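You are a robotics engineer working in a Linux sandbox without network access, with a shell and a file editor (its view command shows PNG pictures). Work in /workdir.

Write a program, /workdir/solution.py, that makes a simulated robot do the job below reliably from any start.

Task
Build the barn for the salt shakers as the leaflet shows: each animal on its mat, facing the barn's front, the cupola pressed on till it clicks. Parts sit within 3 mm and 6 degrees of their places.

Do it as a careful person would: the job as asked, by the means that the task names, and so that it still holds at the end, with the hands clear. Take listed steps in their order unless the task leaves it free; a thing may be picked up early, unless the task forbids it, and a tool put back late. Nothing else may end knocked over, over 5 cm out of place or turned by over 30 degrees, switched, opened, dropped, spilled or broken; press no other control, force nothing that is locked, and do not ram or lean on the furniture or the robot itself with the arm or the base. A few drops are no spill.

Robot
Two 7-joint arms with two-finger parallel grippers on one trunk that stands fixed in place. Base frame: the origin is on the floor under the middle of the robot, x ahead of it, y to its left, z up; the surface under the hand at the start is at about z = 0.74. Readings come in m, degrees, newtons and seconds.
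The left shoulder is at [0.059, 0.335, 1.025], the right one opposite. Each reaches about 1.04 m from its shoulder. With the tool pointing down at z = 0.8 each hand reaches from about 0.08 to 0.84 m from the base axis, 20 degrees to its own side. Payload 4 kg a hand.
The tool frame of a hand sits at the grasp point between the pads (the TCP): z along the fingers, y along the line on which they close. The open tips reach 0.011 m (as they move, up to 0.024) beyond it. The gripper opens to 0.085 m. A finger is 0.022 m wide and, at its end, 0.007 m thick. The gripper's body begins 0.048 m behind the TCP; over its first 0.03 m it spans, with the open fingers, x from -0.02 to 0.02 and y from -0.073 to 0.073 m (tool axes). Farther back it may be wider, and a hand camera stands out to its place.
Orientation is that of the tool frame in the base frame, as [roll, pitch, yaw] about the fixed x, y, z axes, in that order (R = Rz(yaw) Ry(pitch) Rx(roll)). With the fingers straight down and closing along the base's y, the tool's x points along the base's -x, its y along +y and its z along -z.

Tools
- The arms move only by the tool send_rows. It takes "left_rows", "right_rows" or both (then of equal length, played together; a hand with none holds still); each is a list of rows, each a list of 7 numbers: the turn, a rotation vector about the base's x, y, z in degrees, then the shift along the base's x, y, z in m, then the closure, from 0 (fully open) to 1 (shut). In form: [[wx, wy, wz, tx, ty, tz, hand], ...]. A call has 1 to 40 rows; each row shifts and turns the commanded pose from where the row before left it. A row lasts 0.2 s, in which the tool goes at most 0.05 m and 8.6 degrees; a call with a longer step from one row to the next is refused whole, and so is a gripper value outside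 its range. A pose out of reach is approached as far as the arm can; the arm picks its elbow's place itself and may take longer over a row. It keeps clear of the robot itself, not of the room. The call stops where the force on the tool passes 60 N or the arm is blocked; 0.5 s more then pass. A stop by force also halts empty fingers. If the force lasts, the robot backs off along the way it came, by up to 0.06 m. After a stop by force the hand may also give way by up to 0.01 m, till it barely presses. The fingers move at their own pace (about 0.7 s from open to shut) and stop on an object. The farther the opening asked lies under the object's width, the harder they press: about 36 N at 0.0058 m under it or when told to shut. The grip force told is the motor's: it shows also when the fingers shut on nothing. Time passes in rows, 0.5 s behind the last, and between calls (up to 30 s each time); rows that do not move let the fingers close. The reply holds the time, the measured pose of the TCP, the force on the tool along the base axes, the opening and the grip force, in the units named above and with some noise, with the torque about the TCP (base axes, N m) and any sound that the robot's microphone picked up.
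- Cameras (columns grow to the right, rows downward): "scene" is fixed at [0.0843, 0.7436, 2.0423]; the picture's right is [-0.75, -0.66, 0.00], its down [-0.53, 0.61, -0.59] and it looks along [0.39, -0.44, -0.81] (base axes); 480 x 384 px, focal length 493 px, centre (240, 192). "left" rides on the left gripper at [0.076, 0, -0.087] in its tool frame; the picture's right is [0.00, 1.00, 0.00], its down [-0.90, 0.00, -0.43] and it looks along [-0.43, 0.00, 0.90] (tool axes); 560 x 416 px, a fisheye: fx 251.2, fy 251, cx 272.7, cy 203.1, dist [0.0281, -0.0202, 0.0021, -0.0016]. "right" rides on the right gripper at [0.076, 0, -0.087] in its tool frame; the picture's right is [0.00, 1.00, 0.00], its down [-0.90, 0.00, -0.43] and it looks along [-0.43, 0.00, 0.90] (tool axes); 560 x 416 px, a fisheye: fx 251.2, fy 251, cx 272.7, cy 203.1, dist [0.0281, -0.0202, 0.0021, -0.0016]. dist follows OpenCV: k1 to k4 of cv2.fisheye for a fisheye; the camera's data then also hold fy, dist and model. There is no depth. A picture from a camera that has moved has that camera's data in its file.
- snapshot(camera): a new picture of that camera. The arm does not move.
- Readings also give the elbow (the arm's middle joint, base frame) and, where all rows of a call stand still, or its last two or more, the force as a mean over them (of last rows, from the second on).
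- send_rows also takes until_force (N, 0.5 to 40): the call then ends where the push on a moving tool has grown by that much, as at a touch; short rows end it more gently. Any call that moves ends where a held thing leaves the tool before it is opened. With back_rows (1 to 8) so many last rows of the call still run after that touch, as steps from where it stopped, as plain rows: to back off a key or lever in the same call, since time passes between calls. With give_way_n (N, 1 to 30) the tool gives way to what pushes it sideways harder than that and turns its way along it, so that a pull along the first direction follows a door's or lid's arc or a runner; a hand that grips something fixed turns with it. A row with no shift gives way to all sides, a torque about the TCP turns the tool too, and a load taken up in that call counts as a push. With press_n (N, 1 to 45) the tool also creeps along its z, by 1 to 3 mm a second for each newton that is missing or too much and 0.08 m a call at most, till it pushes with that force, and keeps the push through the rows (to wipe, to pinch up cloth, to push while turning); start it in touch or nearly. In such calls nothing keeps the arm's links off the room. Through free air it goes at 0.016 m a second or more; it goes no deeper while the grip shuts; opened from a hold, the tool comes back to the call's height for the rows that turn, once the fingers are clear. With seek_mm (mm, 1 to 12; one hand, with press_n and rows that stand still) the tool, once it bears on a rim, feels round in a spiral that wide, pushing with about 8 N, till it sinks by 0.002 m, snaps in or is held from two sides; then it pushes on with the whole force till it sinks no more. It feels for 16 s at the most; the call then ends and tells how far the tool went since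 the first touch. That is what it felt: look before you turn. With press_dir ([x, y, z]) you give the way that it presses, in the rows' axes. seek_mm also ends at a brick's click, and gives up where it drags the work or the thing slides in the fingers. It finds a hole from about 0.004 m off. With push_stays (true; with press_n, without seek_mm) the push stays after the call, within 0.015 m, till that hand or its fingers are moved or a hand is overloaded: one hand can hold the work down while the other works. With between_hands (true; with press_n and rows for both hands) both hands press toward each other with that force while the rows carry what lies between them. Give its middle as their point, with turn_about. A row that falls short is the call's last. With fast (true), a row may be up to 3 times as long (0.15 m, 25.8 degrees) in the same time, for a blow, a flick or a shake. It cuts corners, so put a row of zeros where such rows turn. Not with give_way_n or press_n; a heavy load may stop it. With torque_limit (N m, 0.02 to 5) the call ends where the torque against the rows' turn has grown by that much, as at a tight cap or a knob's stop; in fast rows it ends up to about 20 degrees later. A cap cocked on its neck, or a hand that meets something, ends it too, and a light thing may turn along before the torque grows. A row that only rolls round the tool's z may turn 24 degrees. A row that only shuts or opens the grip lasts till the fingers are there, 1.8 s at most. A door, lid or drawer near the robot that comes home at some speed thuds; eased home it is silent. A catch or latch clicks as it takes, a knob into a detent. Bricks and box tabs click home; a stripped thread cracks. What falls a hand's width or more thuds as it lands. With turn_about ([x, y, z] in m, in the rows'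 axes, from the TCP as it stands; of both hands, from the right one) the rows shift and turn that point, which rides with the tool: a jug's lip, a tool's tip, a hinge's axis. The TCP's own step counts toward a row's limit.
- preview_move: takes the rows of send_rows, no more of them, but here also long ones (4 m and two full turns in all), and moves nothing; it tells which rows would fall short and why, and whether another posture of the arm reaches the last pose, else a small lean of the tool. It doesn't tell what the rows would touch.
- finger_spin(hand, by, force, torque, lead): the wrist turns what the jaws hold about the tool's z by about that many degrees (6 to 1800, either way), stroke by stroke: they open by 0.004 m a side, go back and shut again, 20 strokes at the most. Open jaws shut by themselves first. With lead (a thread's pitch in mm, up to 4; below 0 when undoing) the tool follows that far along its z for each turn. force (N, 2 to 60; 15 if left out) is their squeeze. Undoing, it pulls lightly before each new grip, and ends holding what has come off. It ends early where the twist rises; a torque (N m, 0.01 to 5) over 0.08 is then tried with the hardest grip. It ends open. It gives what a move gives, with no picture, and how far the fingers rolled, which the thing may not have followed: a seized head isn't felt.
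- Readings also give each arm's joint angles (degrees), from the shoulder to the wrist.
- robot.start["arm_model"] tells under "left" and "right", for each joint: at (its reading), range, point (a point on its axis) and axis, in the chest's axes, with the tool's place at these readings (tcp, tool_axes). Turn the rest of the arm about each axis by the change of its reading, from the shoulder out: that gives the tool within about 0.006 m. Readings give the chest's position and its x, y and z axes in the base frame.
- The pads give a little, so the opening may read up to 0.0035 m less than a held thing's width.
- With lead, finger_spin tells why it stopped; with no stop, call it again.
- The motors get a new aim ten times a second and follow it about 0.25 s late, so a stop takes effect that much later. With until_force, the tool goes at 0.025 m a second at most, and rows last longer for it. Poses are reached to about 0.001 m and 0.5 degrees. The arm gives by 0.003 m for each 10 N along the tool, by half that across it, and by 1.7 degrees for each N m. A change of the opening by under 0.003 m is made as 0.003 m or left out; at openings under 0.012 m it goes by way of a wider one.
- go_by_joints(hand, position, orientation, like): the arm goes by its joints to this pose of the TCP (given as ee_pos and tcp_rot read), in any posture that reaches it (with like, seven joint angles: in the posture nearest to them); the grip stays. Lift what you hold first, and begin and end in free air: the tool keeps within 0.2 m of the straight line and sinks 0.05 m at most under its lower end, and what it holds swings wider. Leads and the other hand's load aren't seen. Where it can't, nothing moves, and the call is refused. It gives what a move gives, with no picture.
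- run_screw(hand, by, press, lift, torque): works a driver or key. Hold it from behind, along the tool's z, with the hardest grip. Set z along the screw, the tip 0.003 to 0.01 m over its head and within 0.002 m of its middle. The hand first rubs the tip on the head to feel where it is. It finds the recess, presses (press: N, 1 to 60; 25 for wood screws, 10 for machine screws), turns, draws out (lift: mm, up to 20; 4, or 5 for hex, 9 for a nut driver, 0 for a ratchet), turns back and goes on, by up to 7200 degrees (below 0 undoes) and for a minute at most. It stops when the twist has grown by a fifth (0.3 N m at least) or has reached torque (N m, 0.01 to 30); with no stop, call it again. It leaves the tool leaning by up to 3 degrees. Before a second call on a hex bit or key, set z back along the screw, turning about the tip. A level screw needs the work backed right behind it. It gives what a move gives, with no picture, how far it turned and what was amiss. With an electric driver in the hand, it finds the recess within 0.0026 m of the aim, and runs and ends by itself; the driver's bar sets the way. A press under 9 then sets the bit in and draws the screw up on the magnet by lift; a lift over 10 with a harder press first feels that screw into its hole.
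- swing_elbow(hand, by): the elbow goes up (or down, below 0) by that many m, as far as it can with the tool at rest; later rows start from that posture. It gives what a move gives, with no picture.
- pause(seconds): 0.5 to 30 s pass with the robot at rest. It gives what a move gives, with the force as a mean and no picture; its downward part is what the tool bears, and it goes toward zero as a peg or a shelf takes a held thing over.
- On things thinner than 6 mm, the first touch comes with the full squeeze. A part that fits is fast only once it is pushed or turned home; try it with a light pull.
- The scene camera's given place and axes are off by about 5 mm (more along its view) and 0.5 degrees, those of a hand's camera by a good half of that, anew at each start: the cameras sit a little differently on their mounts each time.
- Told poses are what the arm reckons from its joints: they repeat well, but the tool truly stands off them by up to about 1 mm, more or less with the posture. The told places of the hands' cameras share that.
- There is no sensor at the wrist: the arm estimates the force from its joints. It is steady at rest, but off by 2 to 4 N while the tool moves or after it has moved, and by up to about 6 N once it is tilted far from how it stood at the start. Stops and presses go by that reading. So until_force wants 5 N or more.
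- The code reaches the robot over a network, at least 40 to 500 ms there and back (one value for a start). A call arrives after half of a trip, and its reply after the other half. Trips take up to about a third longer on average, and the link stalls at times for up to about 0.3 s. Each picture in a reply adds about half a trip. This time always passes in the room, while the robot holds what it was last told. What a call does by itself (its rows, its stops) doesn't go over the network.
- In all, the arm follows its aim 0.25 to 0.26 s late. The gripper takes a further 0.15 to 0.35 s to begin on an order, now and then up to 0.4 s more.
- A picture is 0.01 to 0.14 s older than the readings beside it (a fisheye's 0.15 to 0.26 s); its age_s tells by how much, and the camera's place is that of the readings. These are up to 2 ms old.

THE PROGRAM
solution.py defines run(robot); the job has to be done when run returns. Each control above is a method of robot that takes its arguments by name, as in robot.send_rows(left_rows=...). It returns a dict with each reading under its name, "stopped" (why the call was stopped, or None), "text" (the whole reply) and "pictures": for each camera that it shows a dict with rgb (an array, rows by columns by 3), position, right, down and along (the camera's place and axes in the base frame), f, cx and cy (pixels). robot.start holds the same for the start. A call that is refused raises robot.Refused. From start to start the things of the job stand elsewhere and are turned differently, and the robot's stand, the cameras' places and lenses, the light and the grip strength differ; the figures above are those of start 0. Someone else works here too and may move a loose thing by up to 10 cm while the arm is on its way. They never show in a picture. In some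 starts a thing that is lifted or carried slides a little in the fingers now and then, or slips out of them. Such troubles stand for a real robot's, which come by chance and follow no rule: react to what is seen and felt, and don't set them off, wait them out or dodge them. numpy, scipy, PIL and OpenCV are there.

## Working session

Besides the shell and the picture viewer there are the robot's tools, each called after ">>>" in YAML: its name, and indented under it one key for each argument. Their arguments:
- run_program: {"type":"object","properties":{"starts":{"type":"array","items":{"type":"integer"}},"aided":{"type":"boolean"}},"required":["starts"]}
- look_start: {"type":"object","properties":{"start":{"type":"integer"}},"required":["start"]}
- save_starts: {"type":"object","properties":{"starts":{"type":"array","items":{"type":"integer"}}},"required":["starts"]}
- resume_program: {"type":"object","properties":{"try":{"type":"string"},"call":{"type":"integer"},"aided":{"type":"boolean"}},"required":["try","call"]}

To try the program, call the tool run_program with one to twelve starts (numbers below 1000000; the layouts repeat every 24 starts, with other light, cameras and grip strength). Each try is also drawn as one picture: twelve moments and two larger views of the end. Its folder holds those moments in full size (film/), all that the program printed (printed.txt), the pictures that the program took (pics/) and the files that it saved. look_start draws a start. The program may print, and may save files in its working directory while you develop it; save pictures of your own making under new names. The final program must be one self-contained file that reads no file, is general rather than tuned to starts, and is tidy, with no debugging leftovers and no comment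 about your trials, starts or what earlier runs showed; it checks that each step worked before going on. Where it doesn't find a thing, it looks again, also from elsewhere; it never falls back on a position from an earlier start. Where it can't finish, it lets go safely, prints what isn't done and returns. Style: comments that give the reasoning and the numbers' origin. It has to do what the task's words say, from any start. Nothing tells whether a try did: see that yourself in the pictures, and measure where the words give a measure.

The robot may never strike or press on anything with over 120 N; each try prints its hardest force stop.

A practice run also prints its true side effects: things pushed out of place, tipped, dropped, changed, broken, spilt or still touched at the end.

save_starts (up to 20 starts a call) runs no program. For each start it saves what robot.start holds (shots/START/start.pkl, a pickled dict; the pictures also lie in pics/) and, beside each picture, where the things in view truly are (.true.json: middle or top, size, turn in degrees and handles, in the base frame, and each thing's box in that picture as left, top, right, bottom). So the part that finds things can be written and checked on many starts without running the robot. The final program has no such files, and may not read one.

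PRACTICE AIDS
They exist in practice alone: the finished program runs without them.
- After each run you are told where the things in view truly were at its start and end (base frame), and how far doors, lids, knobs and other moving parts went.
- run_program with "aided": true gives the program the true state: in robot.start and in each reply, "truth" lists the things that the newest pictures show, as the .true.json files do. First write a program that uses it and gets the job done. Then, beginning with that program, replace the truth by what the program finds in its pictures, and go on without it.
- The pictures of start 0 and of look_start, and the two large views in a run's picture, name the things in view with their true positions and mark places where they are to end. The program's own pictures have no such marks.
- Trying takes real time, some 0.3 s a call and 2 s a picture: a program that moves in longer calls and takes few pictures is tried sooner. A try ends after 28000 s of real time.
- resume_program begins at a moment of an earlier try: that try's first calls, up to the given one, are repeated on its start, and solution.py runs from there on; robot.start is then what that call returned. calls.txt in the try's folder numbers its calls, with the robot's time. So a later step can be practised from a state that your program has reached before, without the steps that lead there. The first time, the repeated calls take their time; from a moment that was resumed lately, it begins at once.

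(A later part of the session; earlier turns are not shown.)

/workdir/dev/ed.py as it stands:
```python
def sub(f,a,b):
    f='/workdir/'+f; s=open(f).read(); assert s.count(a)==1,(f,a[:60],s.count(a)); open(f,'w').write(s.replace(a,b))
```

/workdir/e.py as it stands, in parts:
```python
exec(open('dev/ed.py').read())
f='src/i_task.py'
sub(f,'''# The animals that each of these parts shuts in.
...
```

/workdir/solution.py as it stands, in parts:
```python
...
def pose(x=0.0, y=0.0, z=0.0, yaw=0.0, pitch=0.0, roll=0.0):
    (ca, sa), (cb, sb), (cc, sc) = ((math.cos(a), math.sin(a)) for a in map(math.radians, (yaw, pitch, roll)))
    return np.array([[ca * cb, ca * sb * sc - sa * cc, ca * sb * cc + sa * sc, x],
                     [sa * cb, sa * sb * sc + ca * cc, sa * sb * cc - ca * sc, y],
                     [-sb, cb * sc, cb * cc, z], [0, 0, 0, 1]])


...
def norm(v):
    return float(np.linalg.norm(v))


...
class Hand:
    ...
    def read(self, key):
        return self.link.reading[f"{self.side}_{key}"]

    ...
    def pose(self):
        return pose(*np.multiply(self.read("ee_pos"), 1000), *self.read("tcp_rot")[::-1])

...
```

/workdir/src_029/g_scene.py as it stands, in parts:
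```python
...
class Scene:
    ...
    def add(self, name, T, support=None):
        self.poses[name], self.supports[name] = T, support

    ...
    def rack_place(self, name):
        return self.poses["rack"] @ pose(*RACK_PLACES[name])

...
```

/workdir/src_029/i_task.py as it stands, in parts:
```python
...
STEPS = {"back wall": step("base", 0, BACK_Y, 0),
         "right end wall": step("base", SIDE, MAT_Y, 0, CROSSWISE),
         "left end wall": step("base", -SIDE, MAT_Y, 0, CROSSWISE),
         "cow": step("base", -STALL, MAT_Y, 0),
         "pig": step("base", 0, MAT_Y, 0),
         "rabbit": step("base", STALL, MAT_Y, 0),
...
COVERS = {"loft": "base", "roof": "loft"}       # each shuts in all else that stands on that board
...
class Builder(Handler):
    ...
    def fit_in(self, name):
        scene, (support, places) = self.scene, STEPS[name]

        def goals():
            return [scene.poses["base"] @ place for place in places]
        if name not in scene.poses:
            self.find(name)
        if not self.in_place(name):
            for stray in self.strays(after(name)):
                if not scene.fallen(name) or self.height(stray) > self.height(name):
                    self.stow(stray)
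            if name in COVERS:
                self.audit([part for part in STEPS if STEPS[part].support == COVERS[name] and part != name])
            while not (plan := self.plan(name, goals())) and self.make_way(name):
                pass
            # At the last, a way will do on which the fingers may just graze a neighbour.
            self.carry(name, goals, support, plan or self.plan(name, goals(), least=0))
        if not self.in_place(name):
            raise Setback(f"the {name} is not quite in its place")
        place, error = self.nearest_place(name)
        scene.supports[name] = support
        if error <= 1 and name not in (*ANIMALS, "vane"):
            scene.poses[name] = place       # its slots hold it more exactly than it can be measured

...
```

>>> run_program:
  starts: [126,127,128,129,130,131,132,133,134,135,136,137]

```text
start 126: the program ran to its end; ended at 1308 s after 498 calls; force stops 0; side effects: none; picture: runs/029_start126/film.png
truly, at the start (base frame, m): barn base middle [0.702, -0.037, 0.75], turned 178.0 degrees; back wall middle [0.746, 0.286, 0.796], turned -92.0 degrees; end wall middle [0.648, 0.345, 0.8], turned -92.0 degrees; end wall middle [0.644, 0.235, 0.8], turned -92.0 degrees; stall divider middle [0.598, 0.346, 0.776], turned -92.0 degrees; stall divider middle [0.594, 0.236, 0.776], turned -92.0 degrees; stall gate middle [0.549, 0.391, 0.765], turned -92.0 degrees; stall gate middle [0.546, 0.293, 0.765], turned -92.0 degrees; stall gate middle [0.543, 0.195, 0.765], turned -92.0 degrees; barn gable middle [0.696, 0.288, 0.805], turned -92.0 degrees; loft rail middle [0.496, 0.294, 0.762], turned -92.0 degrees; loft floor middle [0.597, -0.376, 0.76], turned -98.0 degrees; barn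 roof middle [0.874, -0.262, 0.819], turned 100.0 degrees; weather vane middle [0.531, -0.185, 0.745], turned 161.0 degrees; farm cow shaker middle [0.492, -0.008, 0.77], turned -89.0 degrees; farm pig shaker middle [0.416, -0.011, 0.759], turned -128.0 degrees
truly, at the end (base frame, m): barn base middle [0.607, -0.038, 0.75], turned -91.0 degrees; back wall middle [0.654, -0.039, 0.8], turned -91.0 degrees; end wall middle [0.615, 0.086, 0.804], turned 179.0 degrees; end wall middle [0.611, -0.162, 0.804], turned 179.0 degrees; stall divider middle [0.613, 0.003, 0.78], turned 179.0 degrees; stall divider middle [0.612, -0.08, 0.78], turned 179.0 degrees; stall gate middle [0.569, 0.046, 0.769], turned -91.0 degrees; stall gate middle [0.569, -0.037, 0.769], turned -91.0 degrees; stall gate middle [0.567, -0.12, 0.769], turned -90.0 degrees; loft rail middle [0.575, -0.037, 0.868], turned -91.0 degrees; loft floor middle [0.613, -0.038, 0.87], turned -91.0 degrees; barn roof middle [0.613, -0.038, 0.931], turned 89.0 degrees; weather vane middle [0.613, -0.038, 1.044], turned -91.0 degrees; farm rabbit shaker middle [0.61, -0.123, 0.796], turned -91.0 degrees; farm owl shaker middle [0.612, -0.078, 0.896], turned -91.0 degrees; cupola middle [0.613, -0.038, 1.019], turned 30.0 degrees
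The barn is built.

start 127: the program ran to its end; ended at 1327 s after 493 calls; force stops 0; side effects: none; picture: runs/029_start127/film.png
truly, at the start (base frame, m): barn base middle [0.717, 0.027, 0.75], turned 96.0 degrees; back wall middle [0.718, 0.345, 0.796], turned -91.0 degrees; end wall middle [0.619, 0.401, 0.8], turned -91.0 degrees; end wall middle [0.617, 0.291, 0.8], turned -91.0 degrees; stall divider middle [0.569, 0.402, 0.776], turned -91.0 degrees; stall divider middle [0.567, 0.292, 0.776], turned -91.0 degrees; stall gate middle [0.52, 0.446, 0.765], turned -91.0 degrees; stall gate middle [0.518, 0.348, 0.765], turned -91.0 degrees; stall gate middle [0.517, 0.25, 0.765], turned -91.0 degrees; barn gable middle [0.668, 0.346, 0.805], turned -91.0 degrees; loft rail middle [0.468, 0.349, 0.762], turned -91.0 degrees; loft floor middle [0.57, -0.294, 0.76], turned 93.0 degrees; barn roof middle [0.717, -0.29, 0.819], turned 86.0 degrees; weather vane middle [0.418, 0.165, 0.745], turned -170.0 degrees; farm cow shaker middle [0.445, 0.024, 0.77], turned -85.0 degrees; farm pig shaker middle [0.556, 0.133, 0.759], turned -89.0 degrees
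truly, at the end (base frame, m): barn base middle [0.59, 0.02, 0.75], turned -90.0 degrees; back wall middle [0.637, 0.02, 0.8], turned -90.0 degrees; end wall middle [0.596, 0.145, 0.804], turned -180.0 degrees; end wall middle [0.596, -0.104, 0.804], turned -180.0 degrees; stall divider middle [0.596, 0.061, 0.78], turned 0.0 degrees; stall divider middle [0.595, -0.021, 0.78], turned -180.0 degrees; stall gate middle [0.551, 0.104, 0.769], turned -90.0 degrees; stall gate middle [0.552, 0.02, 0.769], turned -91.0 degrees; stall gate middle [0.552, -0.062, 0.769], turned -90.0 degrees; loft rail middle [0.559, 0.02, 0.868], turned -90.0 degrees; loft floor middle [0.596, 0.02, 0.87], turned -90.0 degrees; barn roof middle [0.596, 0.02, 0.931], turned 90.0 degrees; weather vane middle [0.597, 0.018, 1.044], turned -91.0 degrees; cupola middle [0.596, 0.02, 1.019], turned 90.0 degrees; parts holder middle [0.594, 0.347, 0.748], turned -91.0 degrees
The barn is built.

start 128: the program ran to its end; ended at 1668 s after 603 calls; force stops 0; side effects: none; picture: runs/029_start128/film.png
truly, at the start (base frame, m): barn base middle [0.561, 0.072, 0.75], turned -92.0 degrees; back wall middle [0.693, 0.423, 0.796], turned -102.0 degrees; end wall middle [0.607, 0.498, 0.8], turned -102.0 degrees; end wall middle [0.584, 0.39, 0.8], turned -102.0 degrees; stall divider middle [0.558, 0.508, 0.776], turned -102.0 degrees; stall divider middle [0.535, 0.4, 0.776], turned -102.0 degrees; stall gate middle [0.518, 0.56, 0.765], turned -102.0 degrees; stall gate middle [0.497, 0.464, 0.765], turned -102.0 degrees; stall gate middle [0.477, 0.368, 0.765], turned -102.0 degrees; barn gable middle [0.644, 0.433, 0.805], turned -102.0 degrees; loft rail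 middle [0.448, 0.475, 0.762], turned -102.0 degrees; loft floor middle [0.49, -0.24, 0.76], turned -90.0 degrees; barn roof middle [0.743, -0.275, 0.819], turned -32.0 degrees; weather vane middle [0.703, 0.065, 0.745], turned 47.0 degrees; farm cow shaker middle [0.436, 0.076, 0.77], turned 114.0 degrees; farm pig shaker middle [0.424, 0.165, 0.759], turned -146.0 degrees
truly, at the end (base frame, m): barn base middle [0.561, 0.072, 0.75], turned -92.0 degrees; back wall middle [0.608, 0.07, 0.8], turned -92.0 degrees; end wall middle [0.571, 0.196, 0.804], turned 178.0 degrees; end wall middle [0.561, -0.053, 0.804], turned -2.0 degrees; stall divider middle [0.568, 0.113, 0.78], turned 178.0 degrees; stall divider middle [0.564, 0.031, 0.78], turned -2.0 degrees; stall gate middle [0.526, 0.157, 0.769], turned -92.0 degrees; stall gate middle [0.522, 0.074, 0.769], turned -92.0 degrees; stall gate middle [0.519, -0.009, 0.769], turned -92.0 degrees; barn gable middle [0.605, 0.07, 0.911], turned -92.0 degrees; loft rail middle [0.529, 0.073, 0.868], turned -92.0 degrees; loft floor middle [0.567, 0.071, 0.87], turned -92.0 degrees; barn roof middle [0.567, 0.071, 0.931], turned -92.0 degrees; weather vane middle [0.567, 0.07, 1.044], turned -92.0 degrees; farm cow shaker middle [0.564, 0.155, 0.79], turned -91.0 degrees; farm pig shaker middle [0.562, 0.071, 0.779], turned -93.0 degrees
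Setback with the right end wall: the right end wall has slipped out of the fingers.
Setback with the right end wall: the base is not where it was.
Setback with the left gate: the left gate has swung so far in the fingers that they would knock something.
Setback with the left gate: the left gate has swung so far in the fingers that they would knock something.
Setback with the left gate: the left gate has swung so far in the fingers that they would knock something.
Setback with the left gate: the left gate has swung so far in the fingers that they would knock something.
Setback with the loft: the back wall has been pushed out of its place.
The barn is built.

start 129: the program ran to its end; ended at 1424 s after 521 calls; force stops 0; side effects: none; picture: runs/029_start129/film.png
truly, at the start (base frame, m): barn base middle [0.73, -0.06, 0.75], turned -179.0 degrees; back wall middle [0.781, 0.347, 0.796], turned -108.0 degrees; end wall middle [0.703, 0.43, 0.8], turned -108.0 degrees; end wall middle [0.669, 0.325, 0.8], turned -108.0 degrees; stall divider middle [0.656, 0.445, 0.776], turned -108.0 degrees; stall divider middle [0.622, 0.341, 0.776], turned -108.0 degrees; stall gate middle [0.621, 0.502, 0.765], turned -108.0 degrees; stall gate middle [0.591, 0.409, 0.765], turned -108.0 degrees; stall gate middle [0.561, 0.315, 0.765], turned -108.0 degrees; barn gable middle [0.734, 0.362, 0.805], turned -108.0 degrees; loft rail middle [0.544, 0.424, 0.762], turned -108.0 degrees; loft floor middle [0.597, -0.323, 0.76], turned -90.0 degrees; barn roof middle [0.783, -0.391, 0.819], turned 85.0 degrees; weather vane middle [0.72, 0.121, 0.745], turned -104.0 degrees; farm cow shaker middle [0.645, 0.088, 0.77], turned -120.0 degrees; farm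 pig shaker middle [0.563, 0.047, 0.759], turned -68.0 degrees
truly, at the end (base frame, m): barn base middle [0.59, 0.019, 0.75], turned -80.0 degrees; back wall middle [0.637, 0.028, 0.8], turned -80.0 degrees; end wall middle [0.575, 0.143, 0.804], turned -170.0 degrees; end wall middle [0.617, -0.102, 0.804], turned -170.0 degrees; stall divider middle [0.588, 0.062, 0.78], turned -171.0 degrees; stall divider middle [0.603, -0.02, 0.78], turned -171.0 degrees; stall gate middle [0.538, 0.095, 0.769], turned -81.0 degrees; stall gate middle [0.552, 0.013, 0.769], turned -81.0 degrees; stall gate middle [0.566, -0.069, 0.769], turned -81.0 degrees; barn gable middle [0.634, 0.028, 0.911], turned -80.0 degrees; loft rail middle [0.559, 0.014, 0.868], turned -80.0 degrees; loft floor middle [0.596, 0.021, 0.87], turned -80.0 degrees; barn roof middle [0.597, 0.021, 0.931], turned 100.0 degrees; weather vane middle [0.597, 0.021, 1.044], turned -81.0 degrees; farm cow shaker middle [0.576, 0.101, 0.79], turned -79.0 degrees; farm pig shaker middle [0.592, 0.018, 0.779], turned -80.0 degrees
The barn is built.

start 130: the program ran to its end; ended at 1469 s after 520 calls; force stops 0; side effects: none; picture: runs/029_start130/film.png
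truly, at the start (base frame, m): barn base middle [0.758, -0.12, 0.75], turned -147.0 degrees; back wall middle [0.806, 0.23, 0.796], turned -93.0 degrees; end wall middle [0.709, 0.291, 0.8], turned -93.0 degrees; end wall middle [0.703, 0.181, 0.8], turned -93.0 degrees; stall divider middle [0.659, 0.294, 0.776], turned -93.0 degrees; stall divider middle [0.653, 0.184, 0.776], turned -93.0 degrees; stall gate middle [0.612, 0.34, 0.765], turned -93.0 degrees; stall gate middle [0.606, 0.242, 0.765], turned -93.0 degrees; stall gate middle [0.6, 0.144, 0.765], turned -93.0 degrees; barn gable middle [0.756, 0.233, 0.805], turned -93.0 degrees; loft rail middle [0.556, 0.245, 0.762], turned -93.0 degrees; loft floor middle [0.625, -0.433, 0.76], turned -89.0 degrees; barn roof middle [0.844, -0.413, 0.819], turned 139.0 degrees; weather vane middle [0.477, 0.17, 0.745], turned -80.0 degrees; farm cow shaker middle [0.495, -0.095, 0.77], turned -81.0 degrees; farm pig shaker middle [0.539, 0.014, 0.759], turned -16.0 degrees
truly, at the end (base frame, m): barn base middle [0.609, -0.085, 0.75], turned -90.0 degrees; back wall middle [0.655, -0.085, 0.8], turned -90.0 degrees; end wall middle [0.614, 0.039, 0.804], turned -180.0 degrees; end wall middle [0.614, -0.21, 0.804], turned 0.0 degrees; stall divider middle [0.613, -0.044, 0.78], turned 0.0 degrees; stall divider middle [0.614, -0.127, 0.78], turned 0.0 degrees; stall gate middle [0.57, -0.002, 0.769], turned -90.0 degrees; stall gate middle [0.57, -0.085, 0.769], turned -90.0 degrees; stall gate middle [0.57, -0.168, 0.769], turned -90.0 degrees; barn gable middle [0.661, -0.086, 0.911], turned -90.0 degrees; loft rail middle [0.577, -0.086, 0.868], turned -90.0 degrees; loft floor middle [0.615, -0.085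, 0.87], turned -90.0 degrees; barn roof middle [0.615, -0.085, 0.931], turned -90.0 degrees; weather vane middle [0.614, -0.086, 1.044], turned -89.0 degrees; farm cow shaker middle [0.609, -0.002, 0.79], turned -90.0 degrees; farm pig shaker middle [0.608, -0.085, 0.779], turned -90.0 degrees
Setback with the base: the base is not where it was.
The barn is built.

start 131: the program ran to its end; ended at 1591 s after 522 calls; force stops 0; side effects: none; picture: runs/029_start131/film.png
truly, at the start (base frame, m): barn base middle [0.667, -0.066, 0.75], turned 3.0 degrees; back wall middle [0.662, 0.3, 0.796], turned -88.0 degrees; end wall middle [0.561, 0.353, 0.8], turned -88.0 degrees; end wall middle [0.564, 0.243, 0.8], turned -88.0 degrees; stall divider middle [0.511, 0.351, 0.776], turned -88.0 degrees; stall divider middle [0.514, 0.241, 0.776], turned -88.0 degrees; stall gate middle [0.46, 0.393, 0.765], turned -88.0 degrees; stall gate middle [0.462, 0.295, 0.765], turned -88.0 degrees; stall gate middle [0.465, 0.197, 0.765], turned -88.0 degrees; barn gable middle [0.612, 0.299, 0.805], turned -88.0 degrees; loft rail middle [0.412, 0.293, 0.762], turned -88.0 degrees; loft floor middle [0.5, -0.377, 0.76], turned -92.0 degrees; barn roof middle [0.671, -0.283, 0.819], turned -105.0 degrees; weather vane middle [0.339, 0.371, 0.745], turned 24.0 degrees; farm cow shaker middle [0.431, -0.01, 0.77], turned -116.0 degrees; farm pig shaker middle [0.525, 0.066, 0.759], turned -61.0 degrees
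truly, at the end (base frame, m): barn base middle [0.549, -0.025, 0.75], turned -90.0 degrees; back wall middle [0.596, -0.026, 0.8], turned -90.0 degrees; end wall middle [0.554, 0.099, 0.804], turned 180.0 degrees; end wall middle [0.555, -0.15, 0.804], turned -180.0 degrees; stall divider middle [0.554, 0.016, 0.78], turned -179.0 degrees; stall divider middle [0.554, -0.067, 0.78], turned 0.0 degrees; stall gate middle [0.51, 0.058, 0.769], turned -90.0 degrees; stall gate middle [0.511, -0.026, 0.769], turned -90.0 degrees; stall gate middle [0.51, -0.109, 0.769], turned -90.0 degrees; barn gable middle [0.593, -0.026, 0.911], turned -90.0 degrees; loft rail middle [0.517, -0.025, 0.868], turned -90.0 degrees; loft floor middle [0.555, -0.025, 0.87], turned -90.0 degrees; barn roof middle [0.556, -0.025, 0.931], turned -90.0 degrees; weather vane middle [0.555, -0.026, 1.044], turned -90.0 degrees; farm cow shaker middle [0.549, 0.057, 0.79], turned -88.0 degrees; farm pig shaker middle [0.551, -0.027, 0.779], turned -91.0 degrees
Setback with the owl: the owl is not where it was.
The barn is built.

start 132: the program ran to its end; ended at 1645 s after 538 calls; force stops 0; side effects: none; picture: runs/029_start132/film.png
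truly, at the start (base frame, m): barn base middle [0.776, 0.067, 0.75], turned -5.0 degrees; back wall middle [0.706, 0.394, 0.796], turned -90.0 degrees; end wall middle [0.606, 0.449, 0.8], turned -90.0 degrees; end wall middle [0.606, 0.339, 0.8], turned -90.0 degrees; stall divider middle [0.556, 0.449, 0.776], turned -90.0 degrees; stall divider middle [0.556, 0.339, 0.776], turned -90.0 degrees; stall gate middle [0.506, 0.492, 0.765], turned -90.0 degrees; stall gate middle [0.506, 0.394, 0.765], turned -90.0 degrees; stall gate middle [0.506, 0.296, 0.765], turned -90.0 degrees; barn gable middle [0.656, 0.394, 0.805], turned -90.0 degrees; loft rail middle [0.456, 0.394, 0.762], turned -90.0 degrees; loft floor middle [0.533, -0.24, 0.76], turned -91.0 degrees; barn roof middle [0.787, -0.188, 0.819], turned 76.0 degrees; weather vane middle [0.409, 0.298, 0.745], turned -151.0 degrees; farm cow shaker middle [0.549, -0.011, 0.77], turned 74.0 degrees; farm pig shaker middle [0.452, 0.078, 0.759], turned 119.0 degrees
truly, at the end (base frame, m): barn base middle [0.571, 0.078, 0.75], turned -90.0 degrees; back wall middle [0.617, 0.078, 0.8], turned -90.0 degrees; end wall middle [0.577, 0.203, 0.804], turned 180.0 degrees; end wall middle [0.575, -0.047, 0.804], turned 0.0 degrees; stall divider middle [0.575, 0.119, 0.78], turned 0.0 degrees; stall divider middle [0.576, 0.037, 0.78], turned -1.0 degrees; stall gate middle [0.532, 0.162, 0.769], turned -90.0 degrees; stall gate middle [0.532, 0.078, 0.769], turned -90.0 degrees; stall gate middle [0.531, -0.005, 0.769], turned -90.0 degrees; barn gable middle [0.614, 0.077, 0.911], turned -91.0 degrees; loft rail middle [0.539, 0.078, 0.868], turned -91.0 degrees; loft floor middle [0.576, 0.078, 0.87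], turned 89.0 degrees; barn roof middle [0.576, 0.078, 0.931], turned 89.0 degrees; weather vane middle [0.577, 0.078, 1.044], turned -90.0 degrees; farm cow shaker middle [0.57, 0.161, 0.79], turned -94.0 degrees; farm pig shaker middle [0.572, 0.078, 0.779], turned -89.0 degrees
The barn is built.

start 133: the program ran to its end; ended at 1833 s after 594 calls; force stops 0; side effects: sb cupola on the floor; picture: runs/029_start133/film.png
truly, at the start (base frame, m): barn base middle [0.69, 0.06, 0.75], turned -176.0 degrees; back wall middle [0.662, 0.432, 0.796], turned -91.0 degrees; end wall middle [0.562, 0.489, 0.8], turned -91.0 degrees; end wall middle [0.561, 0.379, 0.8], turned -91.0 degrees; stall divider middle [0.512, 0.489, 0.776], turned -91.0 degrees; stall divider middle [0.511, 0.379, 0.776], turned -91.0 degrees; stall gate middle [0.463, 0.533, 0.765], turned -91.0 degrees; stall gate middle [0.462, 0.435, 0.765], turned -91.0 degrees; stall gate middle [0.461, 0.337, 0.765], turned -91.0 degrees; barn gable middle [0.612, 0.433, 0.805], turned -91.0 degrees; loft rail middle [0.412, 0.435, 0.762], turned -91.0 degrees; loft floor middle [0.527, -0.357, 0.76], turned 90.0 degrees; barn roof middle [0.792, -0.31, 0.819], turned 164.0 degrees; weather vane middle [0.469, 0.113, 0.745], turned 26.0 degrees; farm cow shaker middle [0.423, 0.043, 0.77], turned -88.0 degrees; farm pig shaker middle [0.504, 0.187, 0.759], turned -69.0 degrees
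truly, at the end (base frame, m): barn base middle [0.57, 0.002, 0.75], turned -100.0 degrees; back wall middle [0.616, -0.006, 0.8], turned -100.0 degrees; end wall middle [0.597, 0.124, 0.804], turned 170.0 degrees; end wall middle [0.552, -0.122, 0.804], turned -10.0 degrees; stall gate middle [0.546, 0.09, 0.769], turned -100.0 degrees; stall gate middle [0.516, -0.073, 0.769], turned -100.0 degrees; loft rail middle [0.536, 0.008, 0.868], turned -100.0 degrees; loft floor middle [0.574, 0.002, 0.87], turned -100.0 degrees; barn roof middle [0.575, 0.002, 0.931], turned -100.0 degrees; weather vane middle [0.469, 0.113, 0.745], turned 26.0 degrees; farm owl shaker middle [0.568, -0.039, 0.896], turned -100.0 degrees; parts holder middle [0.539, 0.444, 0.748], turned -88.0 degrees
Setback with the back wall: the rack is not where it was.
Setback with the cupola: the cupola has slipped out of the fingers.
Setback with the cupola: the cupola is not where it was.
Setback with the cupola: the cupola let the fingers close to 0 mm, not to 32.
Giving up: the cupola is not to be found.
Not done: the cupola, the vane, the cupola's click.

start 134: the program ran to its end; ended at 1475 s after 533 calls; force stops 0; side effects: none; picture: runs/029_start134/film.png
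truly, at the start (base frame, m): barn base middle [0.746, -0.06, 0.75], turned -9.0 degrees; back wall middle [0.732, 0.311, 0.796], turned -86.0 degrees; end wall middle [0.628, 0.359, 0.8], turned -86.0 degrees; end wall middle [0.636, 0.249, 0.8], turned -86.0 degrees; stall divider middle [0.578, 0.355, 0.776], turned -86.0 degrees; stall divider middle [0.586, 0.246, 0.776], turned -86.0 degrees; stall gate middle [0.525, 0.395, 0.765], turned -86.0 degrees; stall gate middle [0.532, 0.297, 0.765], turned -86.0 degrees; stall gate middle [0.539, 0.199, 0.765], turned -86.0 degrees; barn gable middle [0.682, 0.308, 0.805], turned -86.0 degrees; loft rail middle [0.482, 0.294, 0.762], turned -86.0 degrees; loft floor middle [0.61, -0.357, 0.76], turned -85.0 degrees; barn roof middle [0.898, -0.276, 0.819], turned 179.0 degrees; weather vane middle [0.51, 0.061, 0.745], turned 174.0 degrees; farm cow shaker middle [0.61, 0.076, 0.77], turned -64.0 degrees; farm pig shaker middle [0.482, -0.005, 0.759], turned -104.0 degrees
truly, at the end (base frame, m): barn base middle [0.61, -0.025, 0.75], turned -90.0 degrees; back wall middle [0.656, -0.024, 0.8], turned -90.0 degrees; end wall middle [0.614, 0.1, 0.804], turned -180.0 degrees; end wall middle [0.615, -0.149, 0.804], turned -180.0 degrees; stall divider middle [0.614, 0.017, 0.78], turned -180.0 degrees; stall divider middle [0.615, -0.066, 0.78], turned 0.0 degrees; stall gate middle [0.57, 0.058, 0.769], turned -90.0 degrees; stall gate middle [0.57, -0.025, 0.769], turned -89.0 degrees; stall gate middle [0.571, -0.108, 0.769], turned -89.0 degrees; loft rail middle [0.577, -0.025, 0.868], turned -90.0 degrees; loft floor middle [0.615, -0.024, 0.87], turned -90.0 degrees; barn roof middle [0.614, -0.024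, 0.931], turned -90.0 degrees; weather vane middle [0.615, -0.025, 1.044], turned -89.0 degrees; farm pig shaker middle [0.61, -0.024, 0.779], turned -90.0 degrees; farm rabbit shaker middle [0.613, -0.108, 0.796], turned -90.0 degrees; farm owl shaker middle [0.615, -0.063, 0.896], turned -90.0 degrees
Setback with the pig: the pig is not where it was.
The barn is built.

start 135: the program ran to its end; ended at 1458 s after 497 calls; force stops 0; side effects: none; picture: runs/029_start135/film.png
truly, at the start (base frame, m): barn base middle [0.56, -0.045, 0.75], turned -84.0 degrees; back wall middle [0.662, 0.27, 0.796], turned -96.0 degrees; end wall middle [0.568, 0.335, 0.8], turned -96.0 degrees; end wall middle [0.557, 0.225, 0.8], turned -96.0 degrees; stall divider middle [0.519, 0.34, 0.776], turned -96.0 degrees; stall divider middle [0.507, 0.231, 0.776], turned -96.0 degrees; stall gate middle [0.473, 0.388, 0.765], turned -96.0 degrees; stall gate middle [0.463, 0.291, 0.765], turned -96.0 degrees; stall gate middle [0.453, 0.193, 0.765], turned -96.0 degrees; barn gable middle [0.612, 0.275, 0.805], turned -96.0 degrees; loft rail middle [0.413, 0.296, 0.762], turned -96.0 degrees; loft floor middle [0.49, -0.392, 0.76], turned 87.0 degrees; barn roof middle [0.707, -0.353, 0.819], turned 77.0 degrees; weather vane middle [0.712, -0.127, 0.745], turned -17.0 degrees; farm cow shaker middle [0.38, -0.107, 0.77], turned 61.0 degrees; farm pig shaker middle [0.445, 0.085, 0.759], turned 6.0 degrees
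truly, at the end (base frame, m): barn base middle [0.56, -0.045, 0.75], turned -84.0 degrees; back wall middle [0.606, -0.041, 0.8], turned -84.0 degrees; end wall middle [0.552, 0.079, 0.804], turned 6.0 degrees; end wall middle [0.579, -0.168, 0.804], turned -174.0 degrees; stall divider middle [0.56, -0.003, 0.78], turned 6.0 degrees; stall divider middle [0.569, -0.085, 0.78], turned -174.0 degrees; stall gate middle [0.513, 0.034, 0.769], turned -84.0 degrees; stall gate middle [0.522, -0.049, 0.769], turned -84.0 degrees; stall gate middle [0.53, -0.131, 0.769], turned -84.0 degrees; loft rail middle [0.528, -0.048, 0.868], turned -84.0 degrees; loft floor middle [0.565, -0.044, 0.87], turned 96.0 degrees; barn roof middle [0.565, -0.044, 0.931], turned 96.0 degrees; weather vane middle [0.565, -0.045, 1.044], turned -85.0 degrees; farm rabbit shaker middle [0.572, -0.129, 0.796], turned -83.0 degrees; cupola middle [0.565, -0.044, 1.019], turned 143.0 degrees; parts holder middle [0.537, 0.283, 0.748], turned -96.0 degrees
Setback with the loft: the back wall has been pushed out of its place.
The barn is built.

start 136: the program ran to its end; ended at 1494 s after 508 calls; force stops 0; side effects: none; picture: runs/029_start136/film.png
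truly, at the start (base frame, m): barn base middle [0.498, 0.05, 0.75], turned -91.0 degrees; back wall middle [0.616, 0.369, 0.796], turned -94.0 degrees; end wall middle [0.52, 0.431, 0.8], turned -94.0 degrees; end wall middle [0.512, 0.321, 0.8], turned -94.0 degrees; stall divider middle [0.47, 0.434, 0.776], turned -94.0 degrees; stall divider middle [0.462, 0.325, 0.776], turned -94.0 degrees; stall gate middle [0.423, 0.481, 0.765], turned -94.0 degrees; stall gate middle [0.416, 0.383, 0.765], turned -94.0 degrees; stall gate middle [0.409, 0.285, 0.765], turned -94.0 degrees; barn gable middle [0.566, 0.373, 0.805], turned -94.0 degrees; loft rail middle [0.366, 0.386, 0.762], turned -94.0 degrees; loft floor middle [0.432, -0.362, 0.76], turned 87.0 degrees; barn roof middle [0.628, -0.228, 0.819], turned -44.0 degrees; weather vane middle [0.622, 0.026, 0.745], turned 53.0 degrees; farm cow shaker middle [0.345, 0.053, 0.77], turned 82.0 degrees; farm pig shaker middle [0.365, 0.138, 0.759], turned 125.0 degrees
truly, at the end (base frame, m): barn base middle [0.489, 0.05, 0.75], turned -100.0 degrees; back wall middle [0.535, 0.041, 0.8], turned -100.0 degrees; end wall middle [0.517, 0.172, 0.804], turned 169.0 degrees; end wall middle [0.472, -0.074, 0.804], turned -10.0 degrees; stall gate middle [0.436, -0.024, 0.769], turned -100.0 degrees; loft floor middle [0.495, 0.049, 0.87], turned 80.0 degrees; barn roof middle [0.495, 0.048, 0.931], turned 80.0 degrees; weather vane middle [0.495, 0.048, 1.044], turned -100.0 degrees; cupola middle [0.495, 0.048, 1.019], turned 166.0 degrees; parts holder middle [0.491, 0.378, 0.748], turned -94.0 degrees
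Setback with the owl: the owl let the fingers close to 0 mm, not to 35.
The barn is built.

start 137: the program ran to its end; ended at 2258 s after 691 calls; force stops 0; side effects: none; picture: runs/029_start137/film.png
truly, at the start (base frame, m): barn base middle [0.688, -0.128, 0.75], turned -176.0 degrees; back wall middle [0.673, 0.256, 0.796], turned -94.0 degrees; end wall middle [0.577, 0.317, 0.8], turned -94.0 degrees; end wall middle [0.57, 0.207, 0.8], turned -94.0 degrees; stall divider middle [0.527, 0.321, 0.776], turned -94.0 degrees; stall divider middle [0.52, 0.211, 0.776], turned -94.0 degrees; stall gate middle [0.48, 0.367, 0.765], turned -94.0 degrees; stall gate middle [0.474, 0.269, 0.765], turned -94.0 degrees; stall gate middle [0.467, 0.171, 0.765], turned -94.0 degrees; barn gable middle [0.623, 0.259, 0.805], turned -94.0 degrees; loft rail middle [0.424, 0.272, 0.762], turned -94.0 degrees; loft floor middle [0.525, -0.45, 0.76], turned -90.0 degrees; barn roof middle [0.79, -0.342, 0.819], turned -94.0 degrees; weather vane middle [0.409, -0.149, 0.745], turned 94.0 degrees; farm cow shaker middle [0.563, 0.038, 0.77], turned 32.0 degrees; farm pig shaker middle [0.482, -0.003, 0.759], turned -89.0 degrees
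truly, at the end (base frame, m): barn base middle [0.611, -0.07, 0.75], turned -89.0 degrees; back wall middle [0.658, -0.069, 0.8], turned -89.0 degrees; end wall middle [0.614, 0.055, 0.804], turned -179.0 degrees; end wall middle [0.618, -0.194, 0.804], turned -179.0 degrees; stall divider middle [0.616, -0.029, 0.78], turned 1.0 degrees; stall divider middle [0.617, -0.111, 0.78], turned -179.0 degrees; stall gate middle [0.57, 0.013, 0.769], turned -89.0 degrees; stall gate middle [0.572, -0.07, 0.769], turned -90.0 degrees; stall gate middle [0.572, -0.153, 0.769], turned -89.0 degrees; barn gable middle [0.624, 0.259, 0.805], turned -94.0 degrees; loft floor middle [0.616, -0.069, 0.87], turned -89.0 degrees; barn roof middle [0.79, -0.342, 0.819], turned -94.0 degrees; weather vane middle [0.409, -0.149, 0.745], turned 94.0 degrees; farm cow shaker middle [0.61, 0.014, 0.79], turned -87.0 degrees; farm pig shaker middle [0.612, -0.069, 0.779], turned -90.0 degrees; farm rabbit shaker middle [0.614, -0.153, 0.796], turned -89.0 degrees
Setback with the base: the base is not where it was.
Setback with the base: the fingers did not get down beside the base.
Setback with the base: the base is not where it was.
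Setback with the base: the fingers did not get down beside the base.
Setback with the base: the base is not where it was.
Setback with the right divider: the right divider has slipped out of the fingers.
Setback with the middle gate: the base is not where it was.
Setback with the right end wall: the right end wall is not where it was.
Setback with the loft: the loft is not quite in its place.
Setback with the loft: the base is not where it was.
Setback with the back wall: the back wall has no grasp that takes it to its place.
Setback with the back wall: the back wall has no grasp that takes it to its place.
Setback with the back wall: the back wall has no grasp that takes it to its place.
solution.py:793: RuntimeWarning: invalid value encountered in divide
  spectra.append(spectrum(e / norm(e), np.float32(grown(owner[::2, ::2] >= 0, 2))).conj())
Setback with the back wall: the back wall has no grasp that takes it to its place.
Setback with the back wall: the back wall has no grasp that takes it to its place.
Setback with the back wall: the back wall has no grasp that takes it to its place.
Setback with the back wall: the back wall has no grasp that takes it to its place.
Setback with the back wall: the back wall has no grasp that takes it to its place.
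Setback with the back wall: the back wall has no grasp that takes it to its place.
Setback with the back wall: there is less room for the fingers at the back wall than there seemed to be.
Setback with the back wall: the back wall has no grasp that takes it to its place.
Setback with the back wall: the back wall has no grasp that takes it to its place.
Setback with the back wall: the back wall has no grasp that takes it to its place.
Setback with the back wall: the back wall has no grasp that takes it to its place.
Not done: the back wall, the loft, the gable, the hen, the owl, the rail, the roof, the cupola, the vane, the cupola's click.
```

```bash
cd /workdir; for s in $(seq 126 137); do d=runs/029_start$s; echo $s $(stat -c '%w|%y' $d | sed 's/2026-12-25 //g; s/\.[0-9]* +0000//g') first $(ls -tr --time-style=+%T -l $d/pics | sed -n 2p | awk '{print $6}') last $(ls -t --time-style=+%T -l $d/pics | sed -n 2p | awk '{print $6}') n $(ls $d/pics | wc -l); done; for d in runs/028_start* runs/027_start10[358] runs/027_start12[345]; do echo $d $(stat -c '%w|%y' $d | sed 's/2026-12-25 //g; s/\.[0-9]* +0000//g') first $(ls -tr --time-style=+%T -l $d/pics | sed -n 2p | awk '{print $6}') last $(ls -t --time-style=+%T -l $d/pics | sed -n 2p | awk '{print $6}'); done; uptime; ps aux --sort=-%cpu | head -5; sed -n 780,796p solution.py
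```

```text
126 12:49:31|13:31:24 first 00:00:00 last 00:00:00 n 312
127 12:50:46|13:32:12 first 00:00:00 last 00:00:00 n 306
128 12:50:07|13:41:32 first 00:00:00 last 00:00:00 n 372
129 12:50:13|13:34:24 first 00:00:00 last 00:00:00 n 316
130 12:49:30|13:34:27 first 00:00:00 last 00:00:00 n 320
131 12:50:07|13:36:27 first 00:00:00 last 00:00:00 n 324
132 12:50:52|13:39:34 first 00:00:00 last 00:00:00 n 324
133 12:50:15|13:54:20 first 00:00:00 last 00:00:00 n 374
134 12:49:30|13:34:44 first 00:00:00 last 00:00:00 n 326
135 12:50:57|13:36:29 first 00:00:00 last 00:00:00 n 312
136 12:49:31|13:34:50 first 00:00:00 last 00:00:00 n 312
137 12:50:45|14:37:22 first 00:00:00 last 00:00:00 n 422
runs/028_start15 12:18:05|12:42:43 first 00:00:00 last 00:00:00
runs/028_start16 12:18:02|12:46:24 first 00:00:00 last 00:00:00
runs/028_start22 12:18:04|12:42:28 first 00:00:00 last 00:00:00
runs/028_start8 12:18:05|12:43:49 first 00:00:00 last 00:00:00
runs/027_start103 10:56:59|11:34:45 first 00:00:00 last 00:00:00
runs/027_start105 10:57:54|11:38:48 first 00:00:00 last 00:00:00
runs/027_start108 10:57:04|11:39:46 first 00:00:00 last 00:00:00
runs/027_start123 10:58:47|11:46:12 first 00:00:00 last 00:00:00
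runs/027_start124 10:57:54|11:59:53 first 00:00:00 last 00:00:00
runs/027_start125 10:57:49|11:56:47 first 00:00:00 last 00:00:00
 14:37:56 up 22:21,  0 users,  load average: 0.10, 0.47, 0.74
USER       PID %CPU %MEM    VSZ   RSS TTY      STAT START   TIME COMMAND
agent    15389  3.8  0.0   5796  3036 ?        S    14:37   0:00 bash /dev/fd/3
root      2668  0.5  0.0      0     0 ?        I    Dec24   6:59 [kdamond.0]
root         1  0.3  0.3  69156 16016 ?        S<Ll Dec24   5:15 /process_api --firecracker-init --addr 0.0.0.0:2024 --max-ws-buffer-size 32768 --block-local-connections --log-vsock-port 5002 --control-vsock-port 5001 --listen-vsock-port 2024 --tcp-readiness-only --auth-required
        self.stride = TILE // 2 if np.ptp(corners[:, 2]) < 200 else 6
        self.drawn = {}

    def drawings(self, drop, ahead):
        """Spectra of the group's edges and outline, turned step by step, `ahead` of a camera."""
        if (drop, ahead) in self.drawn:
            return self.drawn[drop, ahead]
        view = overhead((0, 0, drop), drop, self.grain, ahead, TILE).finer(2)
        spectra = []
        for yaw in np.arange(self.turns) * 360 / self.turns:
            T = pose(ahead, yaw=yaw) @ self.centred
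            colour, _, owner = draw(view, [(shape, T @ place) for shape, place in self.parts], self.ground)
            e = edges(cv2.resize(colour, (TILE, TILE), interpolation=cv2.INTER_AREA), 1.1)
            spectra.append(spectrum(e / norm(e), np.float32(grown(owner[::2, ::2] >= 0, 2))).conj())
        return self.drawn.setdefault((drop, ahead), np.complex64(spectra))

    def sightings(self, picture, known, centre, reach):
```

```bash
cd /workdir; sed -n 62,300p src/g_scene.py
```

```text
def likeliest(findings):
    return max(findings, key=lambda found: found[0], default=(0, None))


class Scene:
    def __init__(self):
        self.poses, self.supports = {}, {}      # a thing without a support rests on the table, or where it fell
        self.extent = None                      # two corners of a rectangle that is known to be table
        self.faint = {}                         # the presence that has to do for a thing which shows badly
        self.doubted = {}                       # the presence that a thing had when it was last missed

    def copy(self):
        twin = copy.copy(self)
        twin.poses, twin.supports = dict(self.poses), dict(self.supports)
        return twin

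    def add(self, name, T, support=None):
        self.poses[name], self.supports[name] = T, support

    def enter(self, name, T):
        """Add a thing as it is at the start. The table stands square to the
        robot, so the rectangle round all that stands on it is part of it."""
        self.add(name, T)
        for part, at in RACK_PLACES.items() if name == "rack" else ():
            self.add(part, T @ pose(*at), name)
        if name != "leaflet":
            corners = np.array([*bounds([(SHAPES[name], T)]), *(self.extent or ())])
            self.extent = corners.min(0), corners.max(0)

    def remove(self, name):
        del self.poses[name], self.supports[name]

    def stack(self, name):
        """A thing and all that stands on it."""
        return [name] + [top for other, support in self.supports.items() if support == name for top in self.stack(other)]

    def foot(self, name):
        return self.foot(self.supports[name]) if self.supports[name] else name

    def things(self, but=()):
        return [(SHAPES[name], T) for name, T in self.poses.items() if name not in but]

    def parts(self, name):
        return [(SHAPES[top], inv(self.poses[name]) @ self.poses[top]) for top in self.stack(name)]

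    def move(self, name, T):
        by = T @ inv(self.poses[name])
        for top in self.stack(name):
            self.poses[top] = by @ self.poses[top]

    def room(self, but=()):
        return Room([TABLE, *self.things(but)])

    def rack_place(self, name):
        return self.poses["rack"] @ pose(*RACK_PLACES[name])

    def mark(self, name):
        """A function that tells where a thing stands now, also after its support has been moved."""
        T, support = self.poses[name], self.supports[name]
        if not support:
            return lambda: T
        relative = inv(self.poses[support]) @ T
        return lambda: self.poses[support] @ relative

    def fallen(self, name):
        """Whether a thing has no support and does not rest on the table as it should."""
        return not (self.supports[name] or any(np.allclose(self.poses[name][2], rest[2], atol=0.01) for rest in RESTS.get(name, ())))

    def floors(self, centre, reach, but=()):
        """What a thing may lie on near a place, the highest first: the boards, and the table."""
        floors = [Floor(0, TABLE_GREY, centre, reach)]
        for name in {"loft", "base", "rack"} & set(self.poses) - set(but):
            shape, T = SHAPES[name], self.poses[name]
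            if shape.outside(apply(inv(T), [(*centre, T[2, 3])]))[0] < reach:
                area = (T[:2, 3], shape.radius) if shape.radius < reach else (centre, reach)
                floors.append(Floor(T[2, 3] - TABLE_Z, shape.solids[0].colour, *area))
        return sorted(floors, key=lambda floor: -floor.height)

    def sockets(self, name):
        """A part's places in the rack and in the barn, which it may have dropped into."""
        return ([self.rack_place(name)] if name in RACK_PLACES else []) + (
            [self.poses["base"] @ STEPS[name].places[0]] if name in STEPS and "base" in self.poses else [])

    def asked(self, name):
        """The presence that a thing needs to count as being there."""
        board = LADEN_BOARD_THERE if len(self.stack(name)) > 1 else BARE_BOARD_THERE
        return min(board if name in ("base", "loft") and not self.supports[name] else THERE, self.faint.get(name, 1))

    def inset(self, shape, T):
        """How far a thing is inside of what is known to be table."""
        low, high = bounds([(shape, T)])
        return min(*(low - self.extent[0])[:2], *(self.extent[1] - high)[:2])

    def spots(self, step, but=(), more=()):
        """Free places on the table, as (cost, x, y). The cost is for being near to things
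        or to the table's edges, above all the near one: what is dropped may bounce some 150."""
        room, probe = Room([*self.things(but), *more]), Shape(lathe([(25, 0), (25, 200)], RED, sides=8))
        low, high = (corner[:2] for corner in self.extent)
        for x, y in itertools.product(np.arange(low[0] + 15, min(high[0] - 15, 740), step), np.arange(low[1] + 15, high[1] - 15, step)):
            gap = room.gap([(probe, pose(x, y, TABLE_Z))], min(60, *((x, y) - low + 20), *(high + 20 - (x, y))))
            if gap > ELBOW_ROOM:
                yield ((60 - gap) / 20) ** 2 + (max(low[0] + 150 - x, 0) / 100) ** 2, x, y

    def refit(self, name, pictures, loads=(), levels=(5, 3, 1.7, 1)):
        """Correct where a thing stands on the table; tell whether the pictures let it be about where it was."""
        old, parts, others = self.poses[name], self.parts(name), [*self.things(self.stack(name)), *loads]
        T = fit(parts, old, pictures, others, levels=levels).pose
        if not within(old, T, 8, 15):       # too far to be trusted: it may have caught on something else
            T = old
        seen = presence(placed(parts, T), pictures, others)
        if seen >= max(THERE, self.asked(name)):
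            self.move(name, T)
            return True
        self.doubted[name] = presence(placed(parts, T), pictures, others, doubt=1)
        return self.doubted[name] >= self.asked(name)

    def shows(self, name, pictures, but=()):
        """Whether the pictures let a thing be where it is thought to be, give or take the play in a slot."""
        thing, others = [(SHAPES[name], np.eye(4))], self.things([name, *but])
        T = fit(thing, self.poses[name], pictures, others, (1, 1, 1, 1, 1, 1), levels=(3, 1.7)).pose
        self.doubted[name] = presence(placed(thing, T), pictures, others, doubt=1)
        return self.doubted[name] >= min(THERE, self.asked(name))

    def align(self, support, pictures, loads=()):
        """Take out what each camera's told pose is off by, so that whatever
        is then measured in the pictures is measured from this support."""
        others = [*self.things(self.stack(support)), *loads]
        for picture in pictures:
            camera = picture.camera
            parts = placed(self.parts(support), inv(camera) @ self.poses[support])
            picture.move(camera @ inv(fit(parts, camera, [picture], others, CAMERA_ERROR, levels=(1.7, 1)).pose))

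    def search(self, name, pictures, centre, reach, but=()):
        """(presence, pose) of the likeliest place where a thing rests on the table as it should, within reach of a centre."""
        parts, rests = (self.parts(name), RESTS[name]) if name in self.poses else (kit(name), RESTS[name][:1])
        known = self.things([*self.stack(name), *but])
        room, large = Room(known), SHAPES[name].radius > 180
        # A board with things on it has most likely just been nudged, and it has not been turned round.
        guesses = [self.poses[name]] if name in self.poses and len(parts) > 1 else []
        for rest in rests:
            seen = (T for T, _ in candidates(parts, [rest], pictures, known, centre, reach)
                    if room.clears(placed(parts, T), -8) and (len(parts) == 1 or within(T, self.poses.get(name, T), math.inf, 90)))
            guesses += itertools.islice(seen, 4)
        fitted = (fit(parts, guess, pictures, known, levels=(6, 3, 1.7) if large else (3, 1.7)).pose for guess in guesses)
        return likeliest((presence(placed(parts, T), pictures, known), T) for T in fitted if room.clears(placed(parts, T), -3))

    def sighted(self, name, pictures, centre, reach, askew, but):
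        """Rough poses of a thing that may lie any way up, on the table or on other things."""
        shape, rests = SHAPES[name], tumbles(name, askew)
        parts, known = [(shape, np.eye(4))], self.things([name, *but])
        room, floors = Room([TABLE, *known]), self.floors(centre, reach, [name, *but])
        for floor in floors:
            seen = candidates(parts, [raised(T, floor.height) for T in rests], pictures, known, floor.centre, floor.reach, floor.colour)
            for T, eye in seen[:8 + 8 // len(floors)]:
                # Where that level is taken up by other things, it is nearer to the camera that saw it.
                way = unit(eye - apply(T, shape.middle))
                yield from itertools.islice((U for U in (shifted(T, way * by) for by in range(0, 200, 6))
                                             if room.clears(placed(parts, U), -5)), 1)

    def search_fallen(self, name, pictures, guesses, but):
        """(presence, pose) of the likeliest way for a thing to lie, from some rough poses."""
        shape = SHAPES[name]
        parts, known = [(shape, np.eye(4))], self.things([name, *but])
        # It has to rest on something. Its tabs may be in a slot, and an animal's ears sink into what it lies on.
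        room, sunk = Room([TABLE, *known]), 8 if name in ANIMALS else TAB + 1

        def fitted(guess, levels):
            return fit(parts, guess, pictures, known, FALLEN, pose(*apply(guess, shape.middle)), levels)

        def refined(guess):
            T = fitted(guess, (3, 1.7, 1.7, 1)).pose
            return presence(placed(parts, T), pictures, known) * (-sunk < room.gap(placed(parts, T), 8) < 6), T
        rough = sorted((fitted(T, (6, 4, 3)) for T in guesses), key=lambda found: -found.score)
        best = likeliest(refined(found.pose) for found in rough[:6])
        if best[0] > 0.3 and shape in (END_WALL, DIVIDER, GATE, RAIL):
            # Only the tabs tell their tops from their feet. Right over its slots, a plate does not stand on its head.
            face = best[1] @ pose(z=WALL_HIGH / 2 if shape is END_WALL else shape.high[2] / 2)
            best = max(best, refined(face @ pose(pitch=180) @ inv(face) @ best[1]),
                       key=lambda found: found[0] + 0.1 * any(apart(found[1], T)[0] < 6 for T in self.sockets(name)))
        return best

    def locate(self, name, pictures, centre, reach, but=(), least=THERE, quick=False):
        """Search for a thing, in the less likely ways of lying only as long as it is not plainly seen. Tell whether it was found."""
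        best = self.search(name, pictures, centre, reach, but) if name in RESTS else (0, None)
        haunts = [T @ tip for T in self.sockets(name) + ([self.poses[name]] if name in self.poses else [])
                  if norm(T[:2, 3] - centre) < reach + SHAPES[name].radius for tip in tippings(name)]
        stages = [haunts, *(self.sighted(name, pictures, centre, reach, askew, but) for askew in (False, True))]
        for guesses in () if name in ("rack", "base") else stages[:1] if quick else stages:
            if best[0] < (0.75 if name in RACK_PLACES else 0.65):
                seen, T = self.search_fallen(name, pictures, guesses, but)
                # With more freedom a fit is always a little better, and among so many ways to lie a false one can reach 0.5.
                best = (seen, T) if seen > max(best[0] + 0.05, 0.53 * (guesses is not haunts)) else best
        if best[0] >= least:
            self.note(name, best[1])
        return best[0] >= least

    def note(self, name, T):
        """Put a thing where a search has found it."""
        if name not in self.poses:
            return self.enter(name, T)
        old, support, doubted = self.poses[name], None, self.doubted.pop(name, 1)
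        if name in RACK_PLACES:         # a plate looks the same from both faces
            T = min((T, T @ pose(yaw=180)), key=lambda twin: apart(old, twin)[1])
        if within(old, T, 3, 181 if name == "cupola" else 6):
            # It was there all along, in a glare perhaps. Less will have to do in close pictures of it.
            self.faint[name] = min(self.faint.get(name, 1), 0.75 * doubted)
            support = self.supports[name]
        if name in RACK_PLACES and within(T, self.rack_place(name), 3, 3):
            T, support = self.rack_place(name), "rack"
        self.supports[name] = support
        self.move(name, T)

    def take_stock(self, name, pictures, reach):
        """Search for a thing round where it was, and for those on or near it that may have been knocked. Tell whether it was found."""
        def middle(thing):
            return apply(self.poses[thing], SHAPES[thing].middle)[:2]

        def near(thing):
            return thing not in (name, "leaflet", "rack", "base") and (
                thing in self.stack(name) or norm(middle(thing) - middle(name)) < 100 + SHAPES[thing].radius)
        before = list(filter(near, self.poses))
        upset = [other for other in before if other not in self.stack(name) and not self.shows(other, pictures, [name])]
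        # Those that have hardly moved are quickly found, and then their edges mislead the search no more.
        upset = [other for other in upset if not self.locate(other, pictures, middle(other), 30, [name, *upset], 0.6, quick=True)]
        if not self.locate(name, pictures, middle(name), reach, upset):
            return False
        upset = [other for other in self.poses if (other in before or near(other)) and not self.shows(other, pictures)]
        for index, other in enumerate(upset):
            # It may just be in shadow, so another place has to be much the likelier.
            self.locate(other, pictures, middle(other), 100, upset[index + 1:], max(THERE, self.doubted[other] + 0.25))
        return True


def viewpoints(hand, targets, others, unlike, allowed):
    """Up to three tool poses, best first, from which a hand's camera sees much of some things,
    and from another side than the cameras at the places `unlike`."""
    low, high = bounds(targets)
```

```bash
cd /workdir; python - <<'EOF'
exec(open('dev/ed.py').read())
sub('src/g_scene.py','''    def floors(self, centre, reach, but=()):''','''    def covered(self, name):
        """Whether a part is shut in by the loft or the roof. Nothing can fall on it there, and too little of it shows to search for it."""
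        return any(self.supports.get(cover) and self.supports[name] == board and name != cover for cover, board in COVERS.items())

    def floors(self, centre, reach, but=()):''')
sub('src/g_scene.py','''            return thing not in (name, "leaflet", "rack", "base") and (''','''            return thing not in (name, "leaflet", "rack", "base") and not self.covered(thing) and (''')
sub('src/i_task.py','''            if name in COVERS:
''','''            if name in COVERS and not scene.supports[name]:
''')
sub('src/d_search.py','e / norm(e), np.float32','e / max(norm(e), 1e-6), np.float32')
EOF
diff -r src_029 src | grep -v "^Only"; python build.py && (timeout 50 python dev/mock.py 18 & timeout 50 python - <<'EOF'
import solution as S
s=S.Scene(); s.add('base',S.pose(560,0,760,-90))
s.add('rack',S.pose(560,400,756,-90)); s.add('loft',S.pose(500,-300,752,-90)); s.add('roof',S.pose(700,-300,740,-90)); s.add('rail',s.rack_place('rail'),'rack')
for n,st in S.STEPS.items():
    s.add(n,s.poses['base']@st.places[0],st.support)
    if n in('left gate','loft','rail','vane'): print(n,'->',[k for k in s.poses if s.covered(k)])
EOF
wait) 2>&1 | tail; python build.py; rm -rf __pycache__; tail -3 solution.py
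```

```text
diff -r src_029/d_search.py src/d_search.py
57c57
<             spectra.append(spectrum(e / norm(e), np.float32(grown(owner[::2, ::2] >= 0, 2))).conj())
---
>             spectra.append(spectrum(e / max(norm(e), 1e-6), np.float32(grown(owner[::2, ::2] >= 0, 2))).conj())
diff -r src_029/g_scene.py src/g_scene.py
131a132,135
>     def covered(self, name):
>         """Whether a part is shut in by the loft or the roof. Nothing can fall on it there, and too little of it shows to search for it."""
>         return any(self.supports.get(cover) and self.supports[name] == board and name != cover for cover, board in COVERS.items())
> 
282c286
<             return thing not in (name, "leaflet", "rack", "base") and (
---
>             return thing not in (name, "leaflet", "rack", "base") and not self.covered(thing) and (
diff -r src_029/i_task.py src/i_task.py
275c275
<             if name in COVERS:
---
>             if name in COVERS and not scene.supports[name]:
2707 lines
left gate -> []
loft -> ['back wall', 'right end wall', 'left end wall', 'cow', 'pig', 'rabbit', 'right divider', 'left divider', 'right gate', 'middle gate', 'left gate']
rail -> ['back wall', 'right end wall', 'left end wall', 'cow', 'pig', 'rabbit', 'right divider', 'left divider', 'right gate', 'middle gate', 'left gate']
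vane -> ['rail', 'back wall', 'right end wall', 'left end wall', 'cow', 'pig', 'rabbit', 'right divider', 'left divider', 'right gate', 'middle gate', 'left gate', 'gable', 'hen', 'owl']
18 OK base [ 630. -100.  760.  -90.] moves 20 oneview 0 sim 957s calls 291 pics 138 cpu 22s [(3.9, 'vane*')]
2707 lines

def run(robot):
    Builder(robot).build()
```

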